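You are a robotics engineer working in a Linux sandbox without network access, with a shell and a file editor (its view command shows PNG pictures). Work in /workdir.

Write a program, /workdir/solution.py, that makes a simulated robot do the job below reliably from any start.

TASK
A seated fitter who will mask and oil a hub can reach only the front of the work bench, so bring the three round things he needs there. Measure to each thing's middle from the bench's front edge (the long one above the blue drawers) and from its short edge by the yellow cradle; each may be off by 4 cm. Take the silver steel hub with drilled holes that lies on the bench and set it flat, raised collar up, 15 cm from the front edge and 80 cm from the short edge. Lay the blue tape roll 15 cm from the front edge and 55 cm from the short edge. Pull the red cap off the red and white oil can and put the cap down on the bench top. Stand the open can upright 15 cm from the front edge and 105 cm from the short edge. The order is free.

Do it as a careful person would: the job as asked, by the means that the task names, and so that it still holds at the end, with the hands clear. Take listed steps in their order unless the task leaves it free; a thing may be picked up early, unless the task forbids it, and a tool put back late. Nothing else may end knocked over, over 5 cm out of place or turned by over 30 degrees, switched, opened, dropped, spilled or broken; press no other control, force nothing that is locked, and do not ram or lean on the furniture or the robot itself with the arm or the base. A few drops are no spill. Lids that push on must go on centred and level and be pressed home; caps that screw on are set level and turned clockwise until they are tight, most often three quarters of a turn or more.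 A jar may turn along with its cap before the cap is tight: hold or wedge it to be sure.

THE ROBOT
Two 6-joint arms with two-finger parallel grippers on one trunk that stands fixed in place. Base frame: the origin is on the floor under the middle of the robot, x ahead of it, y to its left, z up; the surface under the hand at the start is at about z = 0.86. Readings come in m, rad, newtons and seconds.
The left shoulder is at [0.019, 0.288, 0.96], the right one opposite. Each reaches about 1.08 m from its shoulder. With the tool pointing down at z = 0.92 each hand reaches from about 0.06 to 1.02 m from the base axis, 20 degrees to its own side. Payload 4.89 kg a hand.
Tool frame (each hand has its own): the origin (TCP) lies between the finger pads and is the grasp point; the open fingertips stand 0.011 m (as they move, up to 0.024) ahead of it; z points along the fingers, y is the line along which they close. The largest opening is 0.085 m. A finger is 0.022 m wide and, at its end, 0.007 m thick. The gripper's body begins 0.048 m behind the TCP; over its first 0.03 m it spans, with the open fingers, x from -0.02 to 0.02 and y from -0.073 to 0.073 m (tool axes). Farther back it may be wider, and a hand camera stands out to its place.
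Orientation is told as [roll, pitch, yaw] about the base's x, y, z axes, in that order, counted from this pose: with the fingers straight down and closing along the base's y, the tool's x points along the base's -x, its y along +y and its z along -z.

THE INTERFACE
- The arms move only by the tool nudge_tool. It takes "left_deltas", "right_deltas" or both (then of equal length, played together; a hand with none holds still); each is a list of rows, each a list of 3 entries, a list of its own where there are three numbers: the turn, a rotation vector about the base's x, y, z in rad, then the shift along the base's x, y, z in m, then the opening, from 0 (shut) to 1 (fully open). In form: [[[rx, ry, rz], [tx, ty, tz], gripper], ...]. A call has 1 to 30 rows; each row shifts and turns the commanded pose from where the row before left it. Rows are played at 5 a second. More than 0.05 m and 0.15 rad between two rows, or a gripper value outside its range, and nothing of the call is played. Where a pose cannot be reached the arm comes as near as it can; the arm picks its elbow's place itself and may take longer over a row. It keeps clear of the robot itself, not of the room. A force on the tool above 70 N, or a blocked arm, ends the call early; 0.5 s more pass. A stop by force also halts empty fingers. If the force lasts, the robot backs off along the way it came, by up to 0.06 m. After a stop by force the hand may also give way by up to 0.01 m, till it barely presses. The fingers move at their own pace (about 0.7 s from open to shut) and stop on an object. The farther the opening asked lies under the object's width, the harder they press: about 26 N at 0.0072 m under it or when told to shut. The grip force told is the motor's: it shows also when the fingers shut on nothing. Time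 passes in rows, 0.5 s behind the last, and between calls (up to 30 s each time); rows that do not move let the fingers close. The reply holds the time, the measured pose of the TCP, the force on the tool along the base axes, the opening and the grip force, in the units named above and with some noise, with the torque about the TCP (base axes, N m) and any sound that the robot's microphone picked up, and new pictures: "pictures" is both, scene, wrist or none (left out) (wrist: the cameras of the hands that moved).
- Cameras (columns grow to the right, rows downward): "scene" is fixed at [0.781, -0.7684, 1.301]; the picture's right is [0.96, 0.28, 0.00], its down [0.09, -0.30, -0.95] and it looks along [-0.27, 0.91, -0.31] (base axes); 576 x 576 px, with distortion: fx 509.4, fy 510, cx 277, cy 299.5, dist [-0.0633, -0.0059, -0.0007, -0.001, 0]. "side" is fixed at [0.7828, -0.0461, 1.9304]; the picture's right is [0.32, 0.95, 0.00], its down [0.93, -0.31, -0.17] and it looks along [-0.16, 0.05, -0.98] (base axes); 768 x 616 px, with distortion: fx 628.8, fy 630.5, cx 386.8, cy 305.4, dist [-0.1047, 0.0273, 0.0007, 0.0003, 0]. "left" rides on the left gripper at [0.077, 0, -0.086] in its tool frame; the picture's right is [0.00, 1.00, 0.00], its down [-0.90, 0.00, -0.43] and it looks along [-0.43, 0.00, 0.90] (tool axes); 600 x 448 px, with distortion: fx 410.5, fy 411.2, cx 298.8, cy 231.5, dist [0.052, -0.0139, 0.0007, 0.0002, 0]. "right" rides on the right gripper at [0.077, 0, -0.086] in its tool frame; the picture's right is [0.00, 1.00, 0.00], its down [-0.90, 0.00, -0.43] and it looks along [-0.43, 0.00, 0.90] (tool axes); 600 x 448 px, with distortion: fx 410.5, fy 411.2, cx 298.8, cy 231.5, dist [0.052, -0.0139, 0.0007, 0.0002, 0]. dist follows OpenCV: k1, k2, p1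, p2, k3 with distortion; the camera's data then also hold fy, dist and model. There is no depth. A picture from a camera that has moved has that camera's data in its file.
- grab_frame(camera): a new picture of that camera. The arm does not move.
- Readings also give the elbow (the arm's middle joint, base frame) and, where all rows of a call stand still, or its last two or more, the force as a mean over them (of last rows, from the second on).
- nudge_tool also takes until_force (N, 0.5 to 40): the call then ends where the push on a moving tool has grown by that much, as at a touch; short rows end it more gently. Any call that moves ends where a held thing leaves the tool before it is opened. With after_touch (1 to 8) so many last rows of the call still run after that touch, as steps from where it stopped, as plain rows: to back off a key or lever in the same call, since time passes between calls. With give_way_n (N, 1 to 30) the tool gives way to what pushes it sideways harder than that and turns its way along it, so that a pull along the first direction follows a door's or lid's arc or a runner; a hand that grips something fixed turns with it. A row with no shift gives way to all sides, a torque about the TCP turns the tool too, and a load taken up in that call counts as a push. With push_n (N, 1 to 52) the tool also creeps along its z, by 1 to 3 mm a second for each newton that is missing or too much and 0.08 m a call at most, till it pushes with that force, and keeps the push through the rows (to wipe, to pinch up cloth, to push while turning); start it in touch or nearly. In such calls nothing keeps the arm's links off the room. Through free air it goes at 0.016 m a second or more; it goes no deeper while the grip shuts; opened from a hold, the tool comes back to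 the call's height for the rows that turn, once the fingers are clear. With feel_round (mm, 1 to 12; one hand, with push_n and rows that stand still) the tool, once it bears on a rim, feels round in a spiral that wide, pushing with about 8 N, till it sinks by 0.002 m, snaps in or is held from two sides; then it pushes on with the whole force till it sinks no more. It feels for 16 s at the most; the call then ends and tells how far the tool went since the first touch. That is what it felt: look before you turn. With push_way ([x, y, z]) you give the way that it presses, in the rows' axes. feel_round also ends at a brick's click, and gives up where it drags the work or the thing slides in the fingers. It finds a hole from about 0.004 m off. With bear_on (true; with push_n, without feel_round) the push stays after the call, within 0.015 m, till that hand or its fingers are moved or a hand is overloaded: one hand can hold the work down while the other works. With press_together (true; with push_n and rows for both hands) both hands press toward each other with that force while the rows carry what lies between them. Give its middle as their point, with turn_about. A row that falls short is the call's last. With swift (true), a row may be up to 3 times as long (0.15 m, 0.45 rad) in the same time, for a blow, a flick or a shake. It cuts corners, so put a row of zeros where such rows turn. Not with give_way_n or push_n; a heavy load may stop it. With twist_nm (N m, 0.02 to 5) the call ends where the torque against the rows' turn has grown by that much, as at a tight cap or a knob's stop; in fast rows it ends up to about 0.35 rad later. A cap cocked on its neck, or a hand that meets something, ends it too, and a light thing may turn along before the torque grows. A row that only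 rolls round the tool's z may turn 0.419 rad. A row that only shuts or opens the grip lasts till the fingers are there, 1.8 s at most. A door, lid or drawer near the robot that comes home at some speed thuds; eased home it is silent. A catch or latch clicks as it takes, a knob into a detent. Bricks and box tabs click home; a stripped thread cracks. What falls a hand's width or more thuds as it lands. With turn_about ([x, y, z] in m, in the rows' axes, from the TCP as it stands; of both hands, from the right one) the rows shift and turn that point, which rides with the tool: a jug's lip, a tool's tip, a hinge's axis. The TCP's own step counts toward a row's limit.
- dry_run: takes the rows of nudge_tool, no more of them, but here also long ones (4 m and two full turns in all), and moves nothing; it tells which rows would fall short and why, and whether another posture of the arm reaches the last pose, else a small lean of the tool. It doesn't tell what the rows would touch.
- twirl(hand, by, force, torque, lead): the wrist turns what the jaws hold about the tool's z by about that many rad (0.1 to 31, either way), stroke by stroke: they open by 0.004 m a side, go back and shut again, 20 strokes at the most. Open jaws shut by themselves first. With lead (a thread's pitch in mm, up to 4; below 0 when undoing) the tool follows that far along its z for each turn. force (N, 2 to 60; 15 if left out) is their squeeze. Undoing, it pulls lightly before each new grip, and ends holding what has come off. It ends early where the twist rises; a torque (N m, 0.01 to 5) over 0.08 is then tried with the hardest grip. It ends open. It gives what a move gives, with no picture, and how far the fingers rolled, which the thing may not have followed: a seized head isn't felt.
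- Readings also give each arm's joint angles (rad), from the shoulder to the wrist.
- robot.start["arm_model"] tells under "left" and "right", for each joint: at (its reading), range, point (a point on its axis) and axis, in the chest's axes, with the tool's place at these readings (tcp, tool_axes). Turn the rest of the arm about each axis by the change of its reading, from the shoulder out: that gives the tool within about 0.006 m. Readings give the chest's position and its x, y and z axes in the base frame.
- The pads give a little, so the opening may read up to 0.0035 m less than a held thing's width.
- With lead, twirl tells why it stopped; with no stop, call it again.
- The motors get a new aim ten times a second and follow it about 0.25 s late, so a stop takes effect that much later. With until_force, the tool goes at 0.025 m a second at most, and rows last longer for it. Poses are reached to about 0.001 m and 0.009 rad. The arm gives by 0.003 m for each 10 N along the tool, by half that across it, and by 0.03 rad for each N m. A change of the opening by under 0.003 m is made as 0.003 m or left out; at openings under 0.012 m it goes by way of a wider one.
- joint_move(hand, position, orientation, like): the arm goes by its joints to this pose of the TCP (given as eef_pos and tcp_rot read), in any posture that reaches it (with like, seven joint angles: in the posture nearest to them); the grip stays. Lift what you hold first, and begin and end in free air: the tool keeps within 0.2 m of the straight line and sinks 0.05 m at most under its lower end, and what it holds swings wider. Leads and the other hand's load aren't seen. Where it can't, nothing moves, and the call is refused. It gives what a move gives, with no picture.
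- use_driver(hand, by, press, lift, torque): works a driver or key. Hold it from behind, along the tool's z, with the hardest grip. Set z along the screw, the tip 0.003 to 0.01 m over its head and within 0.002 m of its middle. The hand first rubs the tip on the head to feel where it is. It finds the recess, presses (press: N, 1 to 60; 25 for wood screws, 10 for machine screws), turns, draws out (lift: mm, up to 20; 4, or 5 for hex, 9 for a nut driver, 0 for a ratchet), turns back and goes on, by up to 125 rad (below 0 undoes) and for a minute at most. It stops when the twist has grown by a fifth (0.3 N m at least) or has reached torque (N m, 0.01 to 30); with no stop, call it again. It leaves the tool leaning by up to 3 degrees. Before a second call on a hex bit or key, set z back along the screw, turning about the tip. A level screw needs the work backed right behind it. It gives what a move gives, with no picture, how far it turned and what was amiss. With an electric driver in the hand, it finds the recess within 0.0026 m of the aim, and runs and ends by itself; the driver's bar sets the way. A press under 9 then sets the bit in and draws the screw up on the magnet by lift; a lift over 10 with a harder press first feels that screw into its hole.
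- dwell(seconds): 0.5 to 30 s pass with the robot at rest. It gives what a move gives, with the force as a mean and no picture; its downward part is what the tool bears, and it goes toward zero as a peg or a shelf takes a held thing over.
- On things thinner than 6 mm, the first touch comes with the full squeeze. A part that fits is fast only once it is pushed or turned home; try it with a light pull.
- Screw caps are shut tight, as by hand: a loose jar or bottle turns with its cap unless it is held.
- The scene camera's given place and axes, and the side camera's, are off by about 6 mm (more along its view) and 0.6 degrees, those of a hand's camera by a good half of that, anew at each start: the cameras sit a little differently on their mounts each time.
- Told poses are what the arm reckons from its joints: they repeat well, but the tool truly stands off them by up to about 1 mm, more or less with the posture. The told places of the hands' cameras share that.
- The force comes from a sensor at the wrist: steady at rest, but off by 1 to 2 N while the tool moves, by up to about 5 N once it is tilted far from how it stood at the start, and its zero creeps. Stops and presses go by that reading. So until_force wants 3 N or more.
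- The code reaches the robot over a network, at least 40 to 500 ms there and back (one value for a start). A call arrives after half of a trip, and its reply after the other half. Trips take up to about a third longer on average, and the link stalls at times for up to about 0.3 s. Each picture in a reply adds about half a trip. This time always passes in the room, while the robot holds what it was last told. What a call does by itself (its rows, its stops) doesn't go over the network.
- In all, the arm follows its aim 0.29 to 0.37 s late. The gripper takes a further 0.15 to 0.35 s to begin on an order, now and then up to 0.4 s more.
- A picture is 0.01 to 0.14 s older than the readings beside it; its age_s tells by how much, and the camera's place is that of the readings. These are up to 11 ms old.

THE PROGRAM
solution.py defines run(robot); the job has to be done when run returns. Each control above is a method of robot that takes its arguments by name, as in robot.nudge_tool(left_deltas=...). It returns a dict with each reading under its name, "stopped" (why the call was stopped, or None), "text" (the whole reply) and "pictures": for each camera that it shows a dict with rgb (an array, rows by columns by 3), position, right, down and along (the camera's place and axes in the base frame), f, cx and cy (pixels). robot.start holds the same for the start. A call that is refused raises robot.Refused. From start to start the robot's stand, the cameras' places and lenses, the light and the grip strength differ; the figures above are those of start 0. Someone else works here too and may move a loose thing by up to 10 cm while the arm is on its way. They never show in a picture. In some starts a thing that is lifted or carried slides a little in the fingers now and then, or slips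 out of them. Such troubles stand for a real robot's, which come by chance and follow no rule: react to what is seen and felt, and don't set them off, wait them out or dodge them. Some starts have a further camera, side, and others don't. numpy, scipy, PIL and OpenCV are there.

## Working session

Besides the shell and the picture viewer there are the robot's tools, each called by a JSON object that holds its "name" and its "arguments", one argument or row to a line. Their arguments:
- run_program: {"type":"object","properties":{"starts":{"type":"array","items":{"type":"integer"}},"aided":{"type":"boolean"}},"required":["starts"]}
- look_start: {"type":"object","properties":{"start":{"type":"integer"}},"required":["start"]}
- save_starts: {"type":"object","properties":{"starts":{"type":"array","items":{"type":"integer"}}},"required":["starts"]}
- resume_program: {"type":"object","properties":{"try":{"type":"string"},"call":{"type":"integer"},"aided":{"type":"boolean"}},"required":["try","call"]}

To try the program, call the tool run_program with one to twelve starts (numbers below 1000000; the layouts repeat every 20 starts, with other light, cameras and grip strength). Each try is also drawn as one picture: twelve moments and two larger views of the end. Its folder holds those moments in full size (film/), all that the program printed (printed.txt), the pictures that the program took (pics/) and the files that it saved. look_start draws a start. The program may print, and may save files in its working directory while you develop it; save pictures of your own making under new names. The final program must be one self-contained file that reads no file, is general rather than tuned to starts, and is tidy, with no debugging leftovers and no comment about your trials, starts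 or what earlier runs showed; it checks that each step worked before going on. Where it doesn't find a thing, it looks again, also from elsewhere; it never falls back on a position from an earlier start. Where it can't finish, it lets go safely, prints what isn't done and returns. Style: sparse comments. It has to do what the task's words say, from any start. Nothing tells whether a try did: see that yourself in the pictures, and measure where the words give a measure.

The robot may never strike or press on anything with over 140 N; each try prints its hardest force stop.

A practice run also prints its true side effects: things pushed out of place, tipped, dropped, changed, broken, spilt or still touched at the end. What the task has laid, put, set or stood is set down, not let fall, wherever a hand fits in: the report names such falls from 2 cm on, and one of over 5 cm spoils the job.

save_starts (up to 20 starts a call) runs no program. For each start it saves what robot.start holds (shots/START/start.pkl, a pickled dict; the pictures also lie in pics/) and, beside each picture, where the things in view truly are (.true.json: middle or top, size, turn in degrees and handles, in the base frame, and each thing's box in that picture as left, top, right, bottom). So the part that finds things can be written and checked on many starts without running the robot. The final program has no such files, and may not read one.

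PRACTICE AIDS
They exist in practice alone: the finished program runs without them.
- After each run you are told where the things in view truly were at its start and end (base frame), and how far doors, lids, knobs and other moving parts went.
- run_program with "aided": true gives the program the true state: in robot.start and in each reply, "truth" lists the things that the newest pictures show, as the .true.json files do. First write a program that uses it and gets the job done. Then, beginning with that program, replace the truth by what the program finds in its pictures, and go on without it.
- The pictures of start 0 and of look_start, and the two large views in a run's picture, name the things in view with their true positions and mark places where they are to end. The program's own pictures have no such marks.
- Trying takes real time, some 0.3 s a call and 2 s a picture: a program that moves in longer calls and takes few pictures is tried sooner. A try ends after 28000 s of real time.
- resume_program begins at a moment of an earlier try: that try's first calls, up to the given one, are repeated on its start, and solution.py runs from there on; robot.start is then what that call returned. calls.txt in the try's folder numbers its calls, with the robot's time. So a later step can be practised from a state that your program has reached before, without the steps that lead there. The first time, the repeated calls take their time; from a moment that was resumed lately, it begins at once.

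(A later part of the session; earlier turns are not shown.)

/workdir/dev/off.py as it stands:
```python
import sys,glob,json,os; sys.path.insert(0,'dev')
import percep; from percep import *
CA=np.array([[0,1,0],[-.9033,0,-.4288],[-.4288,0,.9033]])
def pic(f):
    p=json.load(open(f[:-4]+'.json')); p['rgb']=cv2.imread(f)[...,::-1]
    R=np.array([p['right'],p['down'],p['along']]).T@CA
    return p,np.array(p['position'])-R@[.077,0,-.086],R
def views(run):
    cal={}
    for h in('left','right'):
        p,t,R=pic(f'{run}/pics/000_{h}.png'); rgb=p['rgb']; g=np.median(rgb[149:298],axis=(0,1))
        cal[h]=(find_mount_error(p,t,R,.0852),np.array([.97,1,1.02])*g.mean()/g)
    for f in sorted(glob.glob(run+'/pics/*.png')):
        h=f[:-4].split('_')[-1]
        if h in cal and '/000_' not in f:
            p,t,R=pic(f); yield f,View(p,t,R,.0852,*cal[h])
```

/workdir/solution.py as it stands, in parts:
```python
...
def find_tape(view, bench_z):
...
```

{"name": "run_program", "arguments": {
  "starts": [40200,40201,40202,40203,40204,40205,40206,40207,40208,40209,40210,40211],
  "aided": false
}}

```text
start 40200: the program ran to its end; ended at 286 s after 135 calls; force stops 0; side effects: none; picture: runs/024_start40200/film.png
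truly, at the start (base frame, m): drilled steel hub middle [0.82, 0.06, 0.877], turned -90.0 degrees; work bench top [0.84, -0.25, 0.86], turned -90.0 degrees; masking tape middle [0.88, 0.32, 0.872], turned -90.0 degrees; penetrating oil can middle [0.83, -0.18, 0.941], turned -90.0 degrees; lid middle [0.83, -0.18, 1.013], turned -90.0 degrees
truly, at the end (base frame, m): drilled steel hub middle [0.567, 0.014, 0.877], turned -90.0 degrees; work bench top [0.84, -0.25, 0.86], turned -90.0 degrees; masking tape middle [0.568, 0.265, 0.872], turned -92.0 degrees; penetrating oil can middle [0.567, -0.235, 0.941], turned -91.0 degrees; lid middle [0.709, -0.236, 0.883], turned -91.0 degrees
truly, parts that move: left bench drawer slides from 0 (shut) to 340 (open) mm: 0 at the start, 0 to 0 on the way, 0 at the end; small spray bottle trigger turns from 0 (shut) to 20 (open) degrees: -0 at the start, -0 to -0 on the way, -0 at the end; feeder index button slides from 0 (shut) to 4 (open) mm: -0 at the start, -0 to -0 on the way, -0 at the end
All done.

start 40201: the program ran to its end; ended at 288 s after 133 calls; force stops 0; side effects: none; picture: runs/024_start40201/film.png
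truly, at the start (base frame, m): drilled steel hub middle [0.82, -0.04, 0.877], turned -90.0 degrees; work bench top [0.84, -0.35, 0.86], turned -90.0 degrees; masking tape middle [0.88, 0.22, 0.872], turned -90.0 degrees; penetrating oil can middle [0.83, -0.28, 0.941], turned -90.0 degrees; lid middle [0.83, -0.28, 1.013], turned -90.0 degrees
truly, at the end (base frame, m): drilled steel hub middle [0.568, -0.081, 0.877], turned -90.0 degrees; work bench top [0.84, -0.35, 0.86], turned -90.0 degrees; masking tape middle [0.568, 0.17, 0.872], turned -91.0 degrees; penetrating oil can middle [0.566, -0.332, 0.941], turned -94.0 degrees; lid middle [0.695, -0.274, 0.883], turned -94.0 degrees
truly, parts that move: left bench drawer slides from 0 (shut) to 340 (open) mm: 0 at the start, 0 to 0 on the way, 0 at the end; small spray bottle trigger turns from 0 (shut) to 20 (open) degrees: -0 at the start, -0 to -0 on the way, -0 at the end
All done.

start 40202: the program ran to its end; ended at 337 s after 139 calls; force stops 0; side effects: none; picture: runs/024_start40202/film.png
truly, at the start (base frame, m): drilled steel hub middle [0.82, 0.01, 0.877], turned -90.0 degrees; work bench top [0.84, -0.3, 0.86], turned -90.0 degrees; masking tape middle [0.88, 0.27, 0.872], turned -90.0 degrees; penetrating oil can middle [0.83, -0.23, 0.941], turned -90.0 degrees; lid middle [0.83, -0.23, 1.013], turned -90.0 degrees
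truly, at the end (base frame, m): drilled steel hub middle [0.569, -0.036, 0.877], turned -90.0 degrees; work bench top [0.84, -0.3, 0.86], turned -90.0 degrees; masking tape middle [0.57, 0.215, 0.872], turned -89.0 degrees; penetrating oil can middle [0.568, -0.285, 0.941], turned -91.0 degrees; lid middle [0.708, -0.262, 0.883], turned -91.0 degrees
truly, parts that move: left bench drawer slides from 0 (shut) to 340 (open) mm: 0 at the start, 0 to 0 on the way, 0 at the end; small spray bottle trigger turns from 0 (shut) to 20 (open) degrees: -0 at the start, -0 to -0 on the way, -0 at the end
All done.

start 40203: the program ran to its end; ended at 313 s after 144 calls; force stops 0; side effects: none; picture: runs/024_start40203/film.png
truly, at the start (base frame, m): drilled steel hub middle [0.82, 0.06, 0.877], turned -90.0 degrees; work bench top [0.84, -0.25, 0.86], turned -90.0 degrees; masking tape middle [0.88, 0.32, 0.872], turned -90.0 degrees; penetrating oil can middle [0.83, -0.18, 0.941], turned -90.0 degrees; lid middle [0.83, -0.18, 1.013], turned -90.0 degrees
truly, at the end (base frame, m): drilled steel hub middle [0.571, 0.01, 0.877], turned -90.0 degrees; work bench top [0.84, -0.25, 0.86], turned -90.0 degrees; masking tape middle [0.573, 0.262, 0.872], turned -88.0 degrees; penetrating oil can middle [0.569, -0.239, 0.941], turned -90.0 degrees; lid middle [0.711, -0.24, 0.883], turned -90.0 degrees
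truly, parts that move: left bench drawer slides from 0 (shut) to 340 (open) mm: 0 at the start, 0 to 0 on the way, 0 at the end; small spray bottle trigger turns from 0 (shut) to 20 (open) degrees: -0 at the start, -0 to -0 on the way, -0 at the end; feeder index button slides from 0 (shut) to 4 (open) mm: -0 at the start, -0 to -0 on the way, -0 at the end
All done.

start 40204: the program ran to its end; ended at 285 s after 134 calls; force stops 0; side effects: none; picture: runs/024_start40204/film.png
truly, at the start (base frame, m): drilled steel hub middle [0.82, -0.04, 0.877], turned -90.0 degrees; work bench top [0.84, -0.35, 0.86], turned -90.0 degrees; masking tape middle [0.88, 0.22, 0.872], turned -90.0 degrees; penetrating oil can middle [0.83, -0.28, 0.941], turned -90.0 degrees; lid middle [0.83, -0.28, 1.013], turned -90.0 degrees
truly, at the end (base frame, m): drilled steel hub middle [0.569, -0.084, 0.877], turned -90.0 degrees; work bench top [0.84, -0.35, 0.86], turned -90.0 degrees; masking tape middle [0.57, 0.167, 0.872], turned -91.0 degrees; penetrating oil can middle [0.567, -0.333, 0.941], turned -90.0 degrees; lid middle [0.697, -0.277, 0.883], turned -90.0 degrees
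truly, parts that move: left bench drawer slides from 0 (shut) to 340 (open) mm: 0 at the start, 0 to 0 on the way, 0 at the end; small spray bottle trigger turns from 0 (shut) to 20 (open) degrees: -0 at the start, -0 to -0 on the way, -0 at the end; right bench drawer slides from 0 (shut) to 340 (open) mm: 0 at the start, 0 to 0 on the way, 0 at the end
All done.

start 40205: the program ran to its end; ended at 346 s after 156 calls; force stops 0; side effects: none; picture: runs/024_start40205/film.png
truly, at the start (base frame, m): drilled steel hub middle [0.82, 0.01, 0.877], turned -90.0 degrees; work bench top [0.84, -0.3, 0.86], turned -90.0 degrees; masking tape middle [0.88, 0.27, 0.872], turned -90.0 degrees; penetrating oil can middle [0.83, -0.23, 0.941], turned -90.0 degrees
truly, at the end (base frame, m): drilled steel hub middle [0.571, -0.033, 0.877], turned -90.0 degrees; work bench top [0.84, -0.3, 0.86], turned -90.0 degrees; masking tape middle [0.571, 0.218, 0.872], turned -91.0 degrees; penetrating oil can middle [0.569, -0.282, 0.941], turned -91.0 degrees; lid middle [0.695, -0.25, 0.883], turned -87.0 degrees
truly, parts that move: left bench drawer slides from 0 (shut) to 340 (open) mm: 0 at the start, 0 to 0 on the way, 0 at the end; small spray bottle trigger turns from 0 (shut) to 20 (open) degrees: -0 at the start, -0 to -0 on the way, -0 at the end; right bench drawer slides from 0 (shut) to 340 (open) mm: 0 at the start, 0 to 0 on the way, 0 at the end
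The can slid down in the fingers; gripping it anew.
Setback: the cap slipped or met something
All done.

start 40206: the program ran to its end; ended at 316 s after 134 calls; force stops 0; side effects: none; picture: runs/024_start40206/film.png
truly, at the start (base frame, m): drilled steel hub middle [0.82, 0.06, 0.877], turned -90.0 degrees; work bench top [0.84, -0.25, 0.86], turned -90.0 degrees; masking tape middle [0.88, 0.32, 0.872], turned -90.0 degrees; penetrating oil can middle [0.83, -0.18, 0.941], turned -90.0 degrees
truly, at the end (base frame, m): drilled steel hub middle [0.569, 0.013, 0.877], turned -90.0 degrees; work bench top [0.84, -0.25, 0.86], turned -90.0 degrees; masking tape middle [0.57, 0.264, 0.872], turned -82.0 degrees; penetrating oil can middle [0.567, -0.237, 0.941], turned -90.0 degrees; lid middle [0.713, -0.241, 0.883], turned -87.0 degrees
truly, parts that move: left bench drawer slides from 0 (shut) to 340 (open) mm: 0 at the start, 0 to 0 on the way, 0 at the end; small spray bottle trigger turns from 0 (shut) to 20 (open) degrees: -0 at the start, -0 to -0 on the way, -0 at the end; feeder index button slides from 0 (shut) to 4 (open) mm: -0 at the start, -0 to -0 on the way, -0 at the end
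All done.

start 40207: the program ran to its end; ended at 289 s after 135 calls; force stops 0; side effects: none; picture: runs/024_start40207/film.png
truly, at the start (base frame, m): drilled steel hub middle [0.82, -0.04, 0.877], turned -90.0 degrees; work bench top [0.84, -0.35, 0.86], turned -90.0 degrees; masking tape middle [0.88, 0.22, 0.872], turned -90.0 degrees; penetrating oil can middle [0.83, -0.28, 0.941], turned -90.0 degrees; lid middle [0.83, -0.28, 1.013], turned -90.0 degrees
truly, at the end (base frame, m): drilled steel hub middle [0.568, -0.084, 0.877], turned -90.0 degrees; work bench top [0.84, -0.35, 0.86], turned -90.0 degrees; masking tape middle [0.572, 0.167, 0.872], turned -90.0 degrees; penetrating oil can middle [0.568, -0.333, 0.941], turned -90.0 degrees; lid middle [0.697, -0.275, 0.883], turned -90.0 degrees
truly, parts that move: left bench drawer slides from 0 (shut) to 340 (open) mm: 0 at the start, 0 to 0 on the way, 0 at the end; small spray bottle trigger turns from 0 (shut) to 20 (open) degrees: -0 at the start, -0 to -0 on the way, -0 at the end
All done.

start 40208: the program ran to its end; ended at 322 s after 134 calls; force stops 0; side effects: none; picture: runs/024_start40208/film.png
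truly, at the start (base frame, m): drilled steel hub middle [0.82, 0.01, 0.877], turned -90.0 degrees; work bench top [0.84, -0.3, 0.86], turned -90.0 degrees; masking tape middle [0.88, 0.27, 0.872], turned -90.0 degrees; penetrating oil can middle [0.83, -0.23, 0.941], turned -90.0 degrees; lid middle [0.83, -0.23, 1.013], turned -90.0 degrees
truly, at the end (base frame, m): drilled steel hub middle [0.573, -0.034, 0.877], turned -90.0 degrees; work bench top [0.84, -0.3, 0.86], turned -90.0 degrees; masking tape middle [0.574, 0.217, 0.872], turned -86.0 degrees; penetrating oil can middle [0.574, -0.284, 0.941], turned -90.0 degrees; lid middle [0.715, -0.262, 0.883], turned -90.0 degrees
truly, parts that move: left bench drawer slides from 0 (shut) to 340 (open) mm: 0 at the start, 0 to 0 on the way, 0 at the end; small spray bottle trigger turns from 0 (shut) to 20 (open) degrees: -0 at the start, -0 to -0 on the way, -0 at the end
All done.

start 40209: the program ran to its end; ended at 333 s after 135 calls; force stops 0; side effects: none; picture: runs/024_start40209/film.png
truly, at the start (base frame, m): drilled steel hub middle [0.82, 0.06, 0.877], turned -90.0 degrees; work bench top [0.84, -0.25, 0.86], turned -90.0 degrees; masking tape middle [0.88, 0.32, 0.872], turned -90.0 degrees; penetrating oil can middle [0.83, -0.18, 0.941], turned -90.0 degrees; lid middle [0.83, -0.18, 1.013], turned -90.0 degrees
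truly, at the end (base frame, m): drilled steel hub middle [0.572, 0.015, 0.877], turned -90.0 degrees; work bench top [0.84, -0.25, 0.86], turned -90.0 degrees; masking tape middle [0.573, 0.267, 0.872], turned -91.0 degrees; penetrating oil can middle [0.571, -0.235, 0.941], turned -90.0 degrees; lid middle [0.716, -0.237, 0.883], turned -90.0 degrees
truly, parts that move: left bench drawer slides from 0 (shut) to 340 (open) mm: 0 at the start, 0 to 0 on the way, 0 at the end; small spray bottle trigger turns from 0 (shut) to 20 (open) degrees: -0 at the start, -0 to -0 on the way, -0 at the end; feeder index button slides from 0 (shut) to 4 (open) mm: -0 at the start, -0 to -0 on the way, -0 at the end
All done.

start 40210: the program ran to its end; ended at 284 s after 134 calls; force stops 0; side effects: none; picture: runs/024_start40210/film.png
truly, at the start (base frame, m): drilled steel hub middle [0.82, -0.04, 0.877], turned -90.0 degrees; work bench top [0.84, -0.35, 0.86], turned -90.0 degrees; masking tape middle [0.88, 0.22, 0.872], turned -90.0 degrees; penetrating oil can middle [0.83, -0.28, 0.941], turned -90.0 degrees; lid middle [0.83, -0.28, 1.013], turned -90.0 degrees
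truly, at the end (base frame, m): drilled steel hub middle [0.569, -0.086, 0.877], turned -90.0 degrees; work bench top [0.84, -0.35, 0.86], turned -90.0 degrees; masking tape middle [0.57, 0.166, 0.872], turned -90.0 degrees; penetrating oil can middle [0.57, -0.334, 0.941], turned -90.0 degrees; lid middle [0.699, -0.278, 0.883], turned -90.0 degrees
truly, parts that move: left bench drawer slides from 0 (shut) to 340 (open) mm: 0 at the start, 0 to 0 on the way, 0 at the end; small spray bottle trigger turns from 0 (shut) to 20 (open) degrees: -0 at the start, -0 to -0 on the way, -0 at the end
All done.

start 40211: the program ran to its end; ended at 288 s after 135 calls; force stops 0; side effects: none; picture: runs/024_start40211/film.png
truly, at the start (base frame, m): drilled steel hub middle [0.82, 0.01, 0.877], turned -90.0 degrees; work bench top [0.84, -0.3, 0.86], turned -90.0 degrees; masking tape middle [0.88, 0.27, 0.872], turned -90.0 degrees; penetrating oil can middle [0.83, -0.23, 0.941], turned -90.0 degrees; lid middle [0.83, -0.23, 1.013], turned -90.0 degrees; left bench drawer middle [0.591, 0.2, 0.731], slid to 0.0 (shut 0.0, open 0.34)
truly, at the end (base frame, m): drilled steel hub middle [0.57, -0.031, 0.877], turned -90.0 degrees; work bench top [0.84, -0.3, 0.86], turned -90.0 degrees; masking tape middle [0.571, 0.22, 0.872], turned -90.0 degrees; penetrating oil can middle [0.567, -0.28, 0.941], turned -90.0 degrees; lid middle [0.71, -0.259, 0.883], turned -90.0 degrees
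truly, parts that move: left bench drawer slides from 0 (shut) to 340 (open) mm: 0 at the start, 0 to 0 on the way, 0 at the end; small spray bottle trigger turns from 0 (shut) to 20 (open) degrees: -0 at the start, -0 to -0 on the way, -0 at the end
All done.
```

View /workdir/runs/024_start40205/film.png

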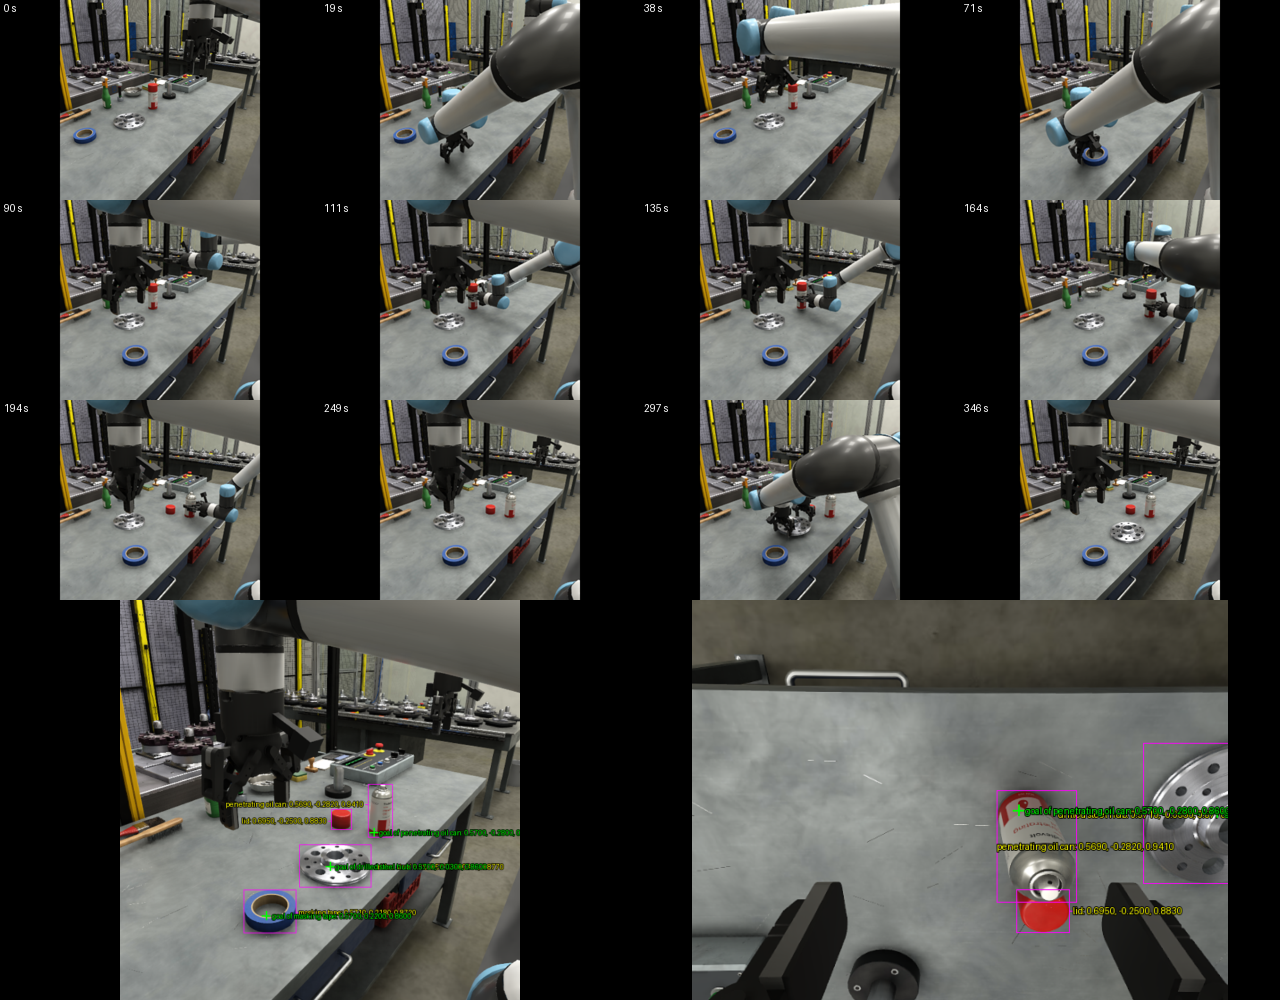

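{"name": "run_program", "arguments": {
  "starts": [40212,40213,40214,40215,40216,40217,40218,40219,123456,654321,888883,271828],
  "aided": false
}}

```text
start 40212: the program ran to its end; ended at 286 s after 135 calls; force stops 0; side effects: none; picture: runs/025_start40212/film.png
truly, at the start (base frame, m): drilled steel hub middle [0.82, 0.06, 0.877], turned -90.0 degrees; work bench top [0.84, -0.25, 0.86], turned -90.0 degrees; masking tape middle [0.88, 0.32, 0.872], turned -90.0 degrees; penetrating oil can middle [0.83, -0.18, 0.941], turned -90.0 degrees
truly, at the end (base frame, m): drilled steel hub middle [0.568, 0.015, 0.877], turned -90.0 degrees; work bench top [0.84, -0.25, 0.86], turned -90.0 degrees; masking tape middle [0.569, 0.265, 0.872], turned -91.0 degrees; penetrating oil can middle [0.567, -0.235, 0.941], turned -90.0 degrees; lid middle [0.711, -0.237, 0.883], turned -90.0 degrees
truly, parts that move: left bench drawer slides from 0 (shut) to 340 (open) mm: 0 at the start, 0 to 0 on the way, 0 at the end; small spray bottle trigger turns from 0 (shut) to 20 (open) degrees: -0 at the start, -0 to -0 on the way, -0 at the end; feeder index button slides from 0 (shut) to 4 (open) mm: -0 at the start, -0 to -0 on the way, -0 at the end
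All done.

start 40213: the program ran to its end; ended at 324 s after 134 calls; force stops 0; side effects: none; picture: runs/025_start40213/film.png
truly, at the start (base frame, m): drilled steel hub middle [0.82, -0.04, 0.877], turned -90.0 degrees; work bench top [0.84, -0.35, 0.86], turned -90.0 degrees; masking tape middle [0.88, 0.22, 0.872], turned -90.0 degrees; penetrating oil can middle [0.83, -0.28, 0.941], turned -90.0 degrees; lid middle [0.83, -0.28, 1.013], turned -90.0 degrees
truly, at the end (base frame, m): drilled steel hub middle [0.57, -0.085, 0.877], turned -90.0 degrees; work bench top [0.84, -0.35, 0.86], turned -90.0 degrees; masking tape middle [0.571, 0.164, 0.872], turned -91.0 degrees; penetrating oil can middle [0.57, -0.334, 0.941], turned -90.0 degrees; lid middle [0.699, -0.279, 0.883], turned -90.0 degrees
truly, parts that move: left bench drawer slides from 0 (shut) to 340 (open) mm: 0 at the start, 0 to 0 on the way, 0 at the end; small spray bottle trigger turns from 0 (shut) to 20 (open) degrees: -0 at the start, -0 to -0 on the way, -0 at the end; right bench drawer slides from 0 (shut) to 340 (open) mm: 0 at the start, 0 to 0 on the way, 0 at the end
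All done.

start 40214: the program ran to its end; ended at 343 s after 141 calls; force stops 0; side effects: none; picture: runs/025_start40214/film.png
truly, at the start (base frame, m): drilled steel hub middle [0.82, 0.01, 0.877], turned -90.0 degrees; work bench top [0.84, -0.3, 0.86], turned -90.0 degrees; masking tape middle [0.88, 0.27, 0.872], turned -90.0 degrees; penetrating oil can middle [0.83, -0.23, 0.941], turned -90.0 degrees; lid middle [0.83, -0.23, 1.013], turned -90.0 degrees
truly, at the end (base frame, m): drilled steel hub middle [0.569, -0.032, 0.877], turned -90.0 degrees; work bench top [0.84, -0.3, 0.86], turned -90.0 degrees; masking tape middle [0.572, 0.219, 0.872], turned -90.0 degrees; penetrating oil can middle [0.569, -0.282, 0.941], turned -91.0 degrees; lid middle [0.711, -0.258, 0.883], turned -88.0 degrees
truly, parts that move: left bench drawer slides from 0 (shut) to 340 (open) mm: 0 at the start, 0 to 0 on the way, 0 at the end; small spray bottle trigger turns from 0 (shut) to 20 (open) degrees: -0 at the start, -0 to -0 on the way, -0 at the end
Setback: the tape is no longer under the hand
All done.

start 40215: the program ran to its end; ended at 357 s after 148 calls; force stops 0; side effects: none; picture: runs/025_start40215/film.png
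truly, at the start (base frame, m): drilled steel hub middle [0.82, 0.01, 0.877], turned -90.0 degrees; work bench top [0.84, -0.3, 0.86], turned -90.0 degrees; masking tape middle [0.88, 0.27, 0.872], turned -90.0 degrees; penetrating oil can middle [0.83, -0.23, 0.941], turned -90.0 degrees; lid middle [0.83, -0.23, 1.013], turned -90.0 degrees
truly, at the end (base frame, m): drilled steel hub middle [0.569, -0.033, 0.877], turned -90.0 degrees; work bench top [0.84, -0.3, 0.86], turned -90.0 degrees; masking tape middle [0.571, 0.219, 0.872], turned -90.0 degrees; penetrating oil can middle [0.567, -0.282, 0.941], turned -90.0 degrees; lid middle [0.709, -0.26, 0.883], turned -90.0 degrees
truly, parts that move: left bench drawer slides from 0 (shut) to 340 (open) mm: 0 at the start, 0 to 0 on the way, 0 at the end; small spray bottle trigger turns from 0 (shut) to 20 (open) degrees: -0 at the start, -0 to -0 on the way, -0 at the end
Setback: the tape slipped or met something
All done.

start 40216: the program ran to its end; ended at 323 s after 135 calls; force stops 0; side effects: none; picture: runs/025_start40216/film.png
truly, at the start (base frame, m): drilled steel hub middle [0.82, 0.01, 0.877], turned -90.0 degrees; work bench top [0.84, -0.3, 0.86], turned -90.0 degrees; masking tape middle [0.88, 0.27, 0.872], turned -90.0 degrees; penetrating oil can middle [0.83, -0.23, 0.941], turned -90.0 degrees; lid middle [0.83, -0.23, 1.013], turned -90.0 degrees
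truly, at the end (base frame, m): drilled steel hub middle [0.569, -0.035, 0.877], turned -90.0 degrees; work bench top [0.84, -0.3, 0.86], turned -90.0 degrees; masking tape middle [0.572, 0.216, 0.872], turned -90.0 degrees; penetrating oil can middle [0.568, -0.284, 0.941], turned -90.0 degrees; lid middle [0.709, -0.263, 0.883], turned -90.0 degrees
truly, parts that move: left bench drawer slides from 0 (shut) to 340 (open) mm: 0 at the start, 0 to 0 on the way, 0 at the end; small spray bottle trigger turns from 0 (shut) to 20 (open) degrees: -0 at the start, -0 to -0 on the way, -0 at the end
All done.

start 40217: the program ran to its end; ended at 294 s after 135 calls; force stops 0; side effects: none; picture: runs/025_start40217/film.png
truly, at the start (base frame, m): drilled steel hub middle [0.82, 0.01, 0.877], turned -90.0 degrees; work bench top [0.84, -0.3, 0.86], turned -90.0 degrees; masking tape middle [0.88, 0.27, 0.872], turned -90.0 degrees; penetrating oil can middle [0.83, -0.23, 0.941], turned -90.0 degrees; lid middle [0.83, -0.23, 1.013], turned -90.0 degrees
truly, at the end (base frame, m): drilled steel hub middle [0.572, -0.034, 0.877], turned -90.0 degrees; work bench top [0.84, -0.3, 0.86], turned -90.0 degrees; masking tape middle [0.573, 0.217, 0.872], turned -91.0 degrees; penetrating oil can middle [0.572, -0.284, 0.941], turned -90.0 degrees; lid middle [0.715, -0.262, 0.883], turned -90.0 degrees
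truly, parts that move: left bench drawer slides from 0 (shut) to 340 (open) mm: 0 at the start, 0 to 0 on the way, 0 at the end; small spray bottle trigger turns from 0 (shut) to 20 (open) degrees: -0 at the start, -0 to -0 on the way, -0 at the end
All done.

start 40218: the program ran to its end; ended at 405 s after 166 calls; force stops 0; side effects: none; picture: runs/025_start40218/film.png
truly, at the start (base frame, m): drilled steel hub middle [0.82, 0.01, 0.877], turned -90.0 degrees; work bench top [0.84, -0.3, 0.86], turned -90.0 degrees; masking tape middle [0.88, 0.27, 0.872], turned -90.0 degrees; penetrating oil can middle [0.83, -0.23, 0.941], turned -90.0 degrees; lid middle [0.83, -0.23, 1.013], turned -90.0 degrees
truly, at the end (base frame, m): drilled steel hub middle [0.57, -0.035, 0.877], turned -90.0 degrees; work bench top [0.84, -0.3, 0.86], turned -90.0 degrees; masking tape middle [0.573, 0.216, 0.872], turned -90.0 degrees; penetrating oil can middle [0.576, -0.286, 0.941], turned -92.0 degrees; lid middle [0.711, -0.263, 0.883], turned -92.0 degrees
truly, parts that move: left bench drawer slides from 0 (shut) to 340 (open) mm: 0 at the start, 0 to 0 on the way, 0 at the end; small spray bottle trigger turns from 0 (shut) to 20 (open) degrees: -0 at the start, -0 to -0 on the way, -0 at the end; right bench drawer slides from 0 (shut) to 340 (open) mm: 0 at the start, 0 to 0 on the way, 0 at the end; feeder index button slides from 0 (shut) to 4 (open) mm: -0 at the start, -0 to -0 on the way, -0 at the end
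Setback: the tape slipped or met something
The can slid down in the fingers; gripping it anew.
The can slid down in the fingers; gripping it anew.
All done.

start 40219: the program ran to its end; ended at 277 s after 135 calls; force stops 0; side effects: none; picture: runs/025_start40219/film.png
truly, at the start (base frame, m): drilled steel hub middle [0.82, 0.01, 0.877], turned -90.0 degrees; work bench top [0.84, -0.3, 0.86], turned -90.0 degrees; masking tape middle [0.88, 0.27, 0.872], turned -90.0 degrees; penetrating oil can middle [0.83, -0.23, 0.941], turned -90.0 degrees; lid middle [0.83, -0.23, 1.013], turned -90.0 degrees
truly, at the end (base frame, m): drilled steel hub middle [0.57, -0.03, 0.877], turned -90.0 degrees; work bench top [0.84, -0.3, 0.86], turned -90.0 degrees; masking tape middle [0.572, 0.221, 0.872], turned -90.0 degrees; penetrating oil can middle [0.571, -0.28, 0.941], turned -90.0 degrees; lid middle [0.711, -0.257, 0.883], turned -90.0 degrees
truly, parts that move: left bench drawer slides from 0 (shut) to 340 (open) mm: 0 at the start, 0 to 0 on the way, 0 at the end; small spray bottle trigger turns from 0 (shut) to 20 (open) degrees: -0 at the start, -0 to -0 on the way, -0 at the end; right bench drawer slides from 0 (shut) to 340 (open) mm: 0 at the start, 0 to 0 on the way, 0 at the end
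All done.

start 123456: the program ran to its end; ended at 284 s after 135 calls; force stops 0; side effects: none; picture: runs/025_start123456/film.png
truly, at the start (base frame, m): drilled steel hub middle [0.82, 0.01, 0.877], turned -90.0 degrees; work bench top [0.84, -0.3, 0.86], turned -90.0 degrees; masking tape middle [0.88, 0.27, 0.872], turned -90.0 degrees; penetrating oil can middle [0.83, -0.23, 0.941], turned -90.0 degrees; lid middle [0.83, -0.23, 1.013], turned -90.0 degrees; left bench drawer middle [0.591, 0.2, 0.731], slid to 0.0 (shut 0.0, open 0.34)
truly, at the end (base frame, m): drilled steel hub middle [0.567, -0.035, 0.877], turned -90.0 degrees; work bench top [0.84, -0.3, 0.86], turned -90.0 degrees; masking tape middle [0.567, 0.217, 0.872], turned -92.0 degrees; penetrating oil can middle [0.567, -0.286, 0.941], turned -90.0 degrees; lid middle [0.708, -0.263, 0.883], turned -90.0 degrees
truly, parts that move: left bench drawer slides from 0 (shut) to 340 (open) mm: 0 at the start, 0 to 0 on the way, 0 at the end; small spray bottle trigger turns from 0 (shut) to 20 (open) degrees: -0 at the start, -0 to -0 on the way, -0 at the end
All done.

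start 654321: the program ran to its end; ended at 306 s after 141 calls; force stops 0; side effects: none; picture: runs/025_start654321/film.png
truly, at the start (base frame, m): drilled steel hub middle [0.82, -0.04, 0.877], turned -90.0 degrees; work bench top [0.84, -0.35, 0.86], turned -90.0 degrees; masking tape middle [0.88, 0.22, 0.872], turned -90.0 degrees; penetrating oil can middle [0.83, -0.28, 0.941], turned -90.0 degrees; lid middle [0.83, -0.28, 1.013], turned -90.0 degrees
truly, at the end (base frame, m): drilled steel hub middle [0.57, -0.082, 0.877], turned -90.0 degrees; work bench top [0.84, -0.35, 0.86], turned -90.0 degrees; masking tape middle [0.571, 0.169, 0.872], turned -93.0 degrees; penetrating oil can middle [0.571, -0.331, 0.941], turned -90.0 degrees; lid middle [0.702, -0.276, 0.883], turned -90.0 degrees
truly, parts that move: left bench drawer slides from 0 (shut) to 340 (open) mm: 0 at the start, 0 to 0 on the way, 0 at the end; small spray bottle trigger turns from 0 (shut) to 20 (open) degrees: -0 at the start, -0 to -0 on the way, -0 at the end
Setback: the tape is no longer under the hand
All done.

start 888883: the program ran to its end; ended at 328 s after 157 calls; force stops 0; side effects: none; picture: runs/025_start888883/film.png
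truly, at the start (base frame, m): drilled steel hub middle [0.82, 0.06, 0.877], turned -90.0 degrees; work bench top [0.84, -0.25, 0.86], turned -90.0 degrees; masking tape middle [0.88, 0.32, 0.872], turned -90.0 degrees; penetrating oil can middle [0.83, -0.18, 0.941], turned -90.0 degrees; lid middle [0.83, -0.18, 1.013], turned -90.0 degrees
truly, at the end (base frame, m): drilled steel hub middle [0.57, 0.013, 0.877], turned -90.0 degrees; work bench top [0.84, -0.25, 0.86], turned -90.0 degrees; masking tape middle [0.571, 0.264, 0.872], turned -88.0 degrees; penetrating oil can middle [0.569, -0.237, 0.941], turned -91.0 degrees; lid middle [0.714, -0.238, 0.883], turned -87.0 degrees
truly, parts that move: left bench drawer slides from 0 (shut) to 340 (open) mm: 0 at the start, 0 to 0 on the way, 0 at the end; small spray bottle trigger turns from 0 (shut) to 20 (open) degrees: -0 at the start, -0 to -0 on the way, -0 at the end; feeder index button slides from 0 (shut) to 4 (open) mm: -0 at the start, -0 to -0 on the way, -0 at the end
The can slid down in the fingers; gripping it anew.
The can slid down in the fingers; gripping it anew.
All done.

start 271828: the program ran to its end; ended at 328 s after 135 calls; force stops 0; side effects: none; picture: runs/025_start271828/film.png
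truly, at the start (base frame, m): drilled steel hub middle [0.82, 0.01, 0.877], turned -90.0 degrees; work bench top [0.84, -0.3, 0.86], turned -90.0 degrees; masking tape middle [0.88, 0.27, 0.872], turned -90.0 degrees; penetrating oil can middle [0.83, -0.23, 0.941], turned -90.0 degrees; lid middle [0.83, -0.23, 1.013], turned -90.0 degrees
truly, at the end (base frame, m): drilled steel hub middle [0.569, -0.034, 0.877], turned -90.0 degrees; work bench top [0.84, -0.3, 0.86], turned -90.0 degrees; masking tape middle [0.571, 0.219, 0.872], turned -90.0 degrees; penetrating oil can middle [0.566, -0.283, 0.941], turned -90.0 degrees; lid middle [0.71, -0.261, 0.883], turned -90.0 degrees
truly, parts that move: left bench drawer slides from 0 (shut) to 340 (open) mm: 0 at the start, 0 to 0 on the way, 0 at the end; small spray bottle trigger turns from 0 (shut) to 20 (open) degrees: -0 at the start, -0 to -0 on the way, -0 at the end; right bench drawer slides from 0 (shut) to 340 (open) mm: 0 at the start, 0 to 0 on the way, 0 at the end
All done.
```

```bash
cd /workdir && cmp solution.py runs/025_start40212/solution.py && cmp solution.py runs/024_start40200/solution.py && echo "same file"; grep -c "INJECT\|truth\|pickle\|log.txt" solution.py; for m in "can slid" "cap slipped" "tape slipped" "tape is no longer" "All done"; do echo "$m: $(grep -l "$m" runs/02[45]_*/printed.txt | wc -l)"; done; python3 - <<'PY'
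exec(open('dev/off.py').read())
for run in ('025_start40214','025_start654321','025_start40215','025_start40218','024_start40202','024_start40203','025_start888883'):
  out=[]
  for f,v in list(views('runs/'+run))[2:12]:
    if 'left' in f:
        r=find_tape(v,.8603); out.append(None if r is None else np.round(r,3).tolist())
  print(run,out)
PY
```

```text
same file
0
can slid: 3
cap slipped: 1
tape slipped: 2
tape is no longer: 2
All done: 24
025_start40214 [[0.879, 0.266], None, [0.882, 0.201], [0.882, 0.203], [0.57, 0.217]]
025_start654321 [[0.879, 0.22], None, [0.807, 0.168], [0.807, 0.168], [0.57, 0.17]]
025_start40215 [[0.879, 0.27], [0.879, 0.271], [0.594, 0.226], [0.595, 0.225], [0.57, 0.22]]
025_start40218 [[0.88, 0.269], [0.879, 0.272], [0.806, 0.253], [0.806, 0.254], [0.573, 0.217]]
024_start40202 [[0.876, 0.267], [0.935, 0.241], [0.936, 0.241], [0.567, 0.213]]
024_start40203 [None, [0.877, 0.317], [0.924, 0.319], [0.958, 0.317], [0.958, 0.317], [0.57, 0.26]]
025_start888883 [None, [0.877, 0.316], [0.879, 0.318], [0.568, 0.262]]
```

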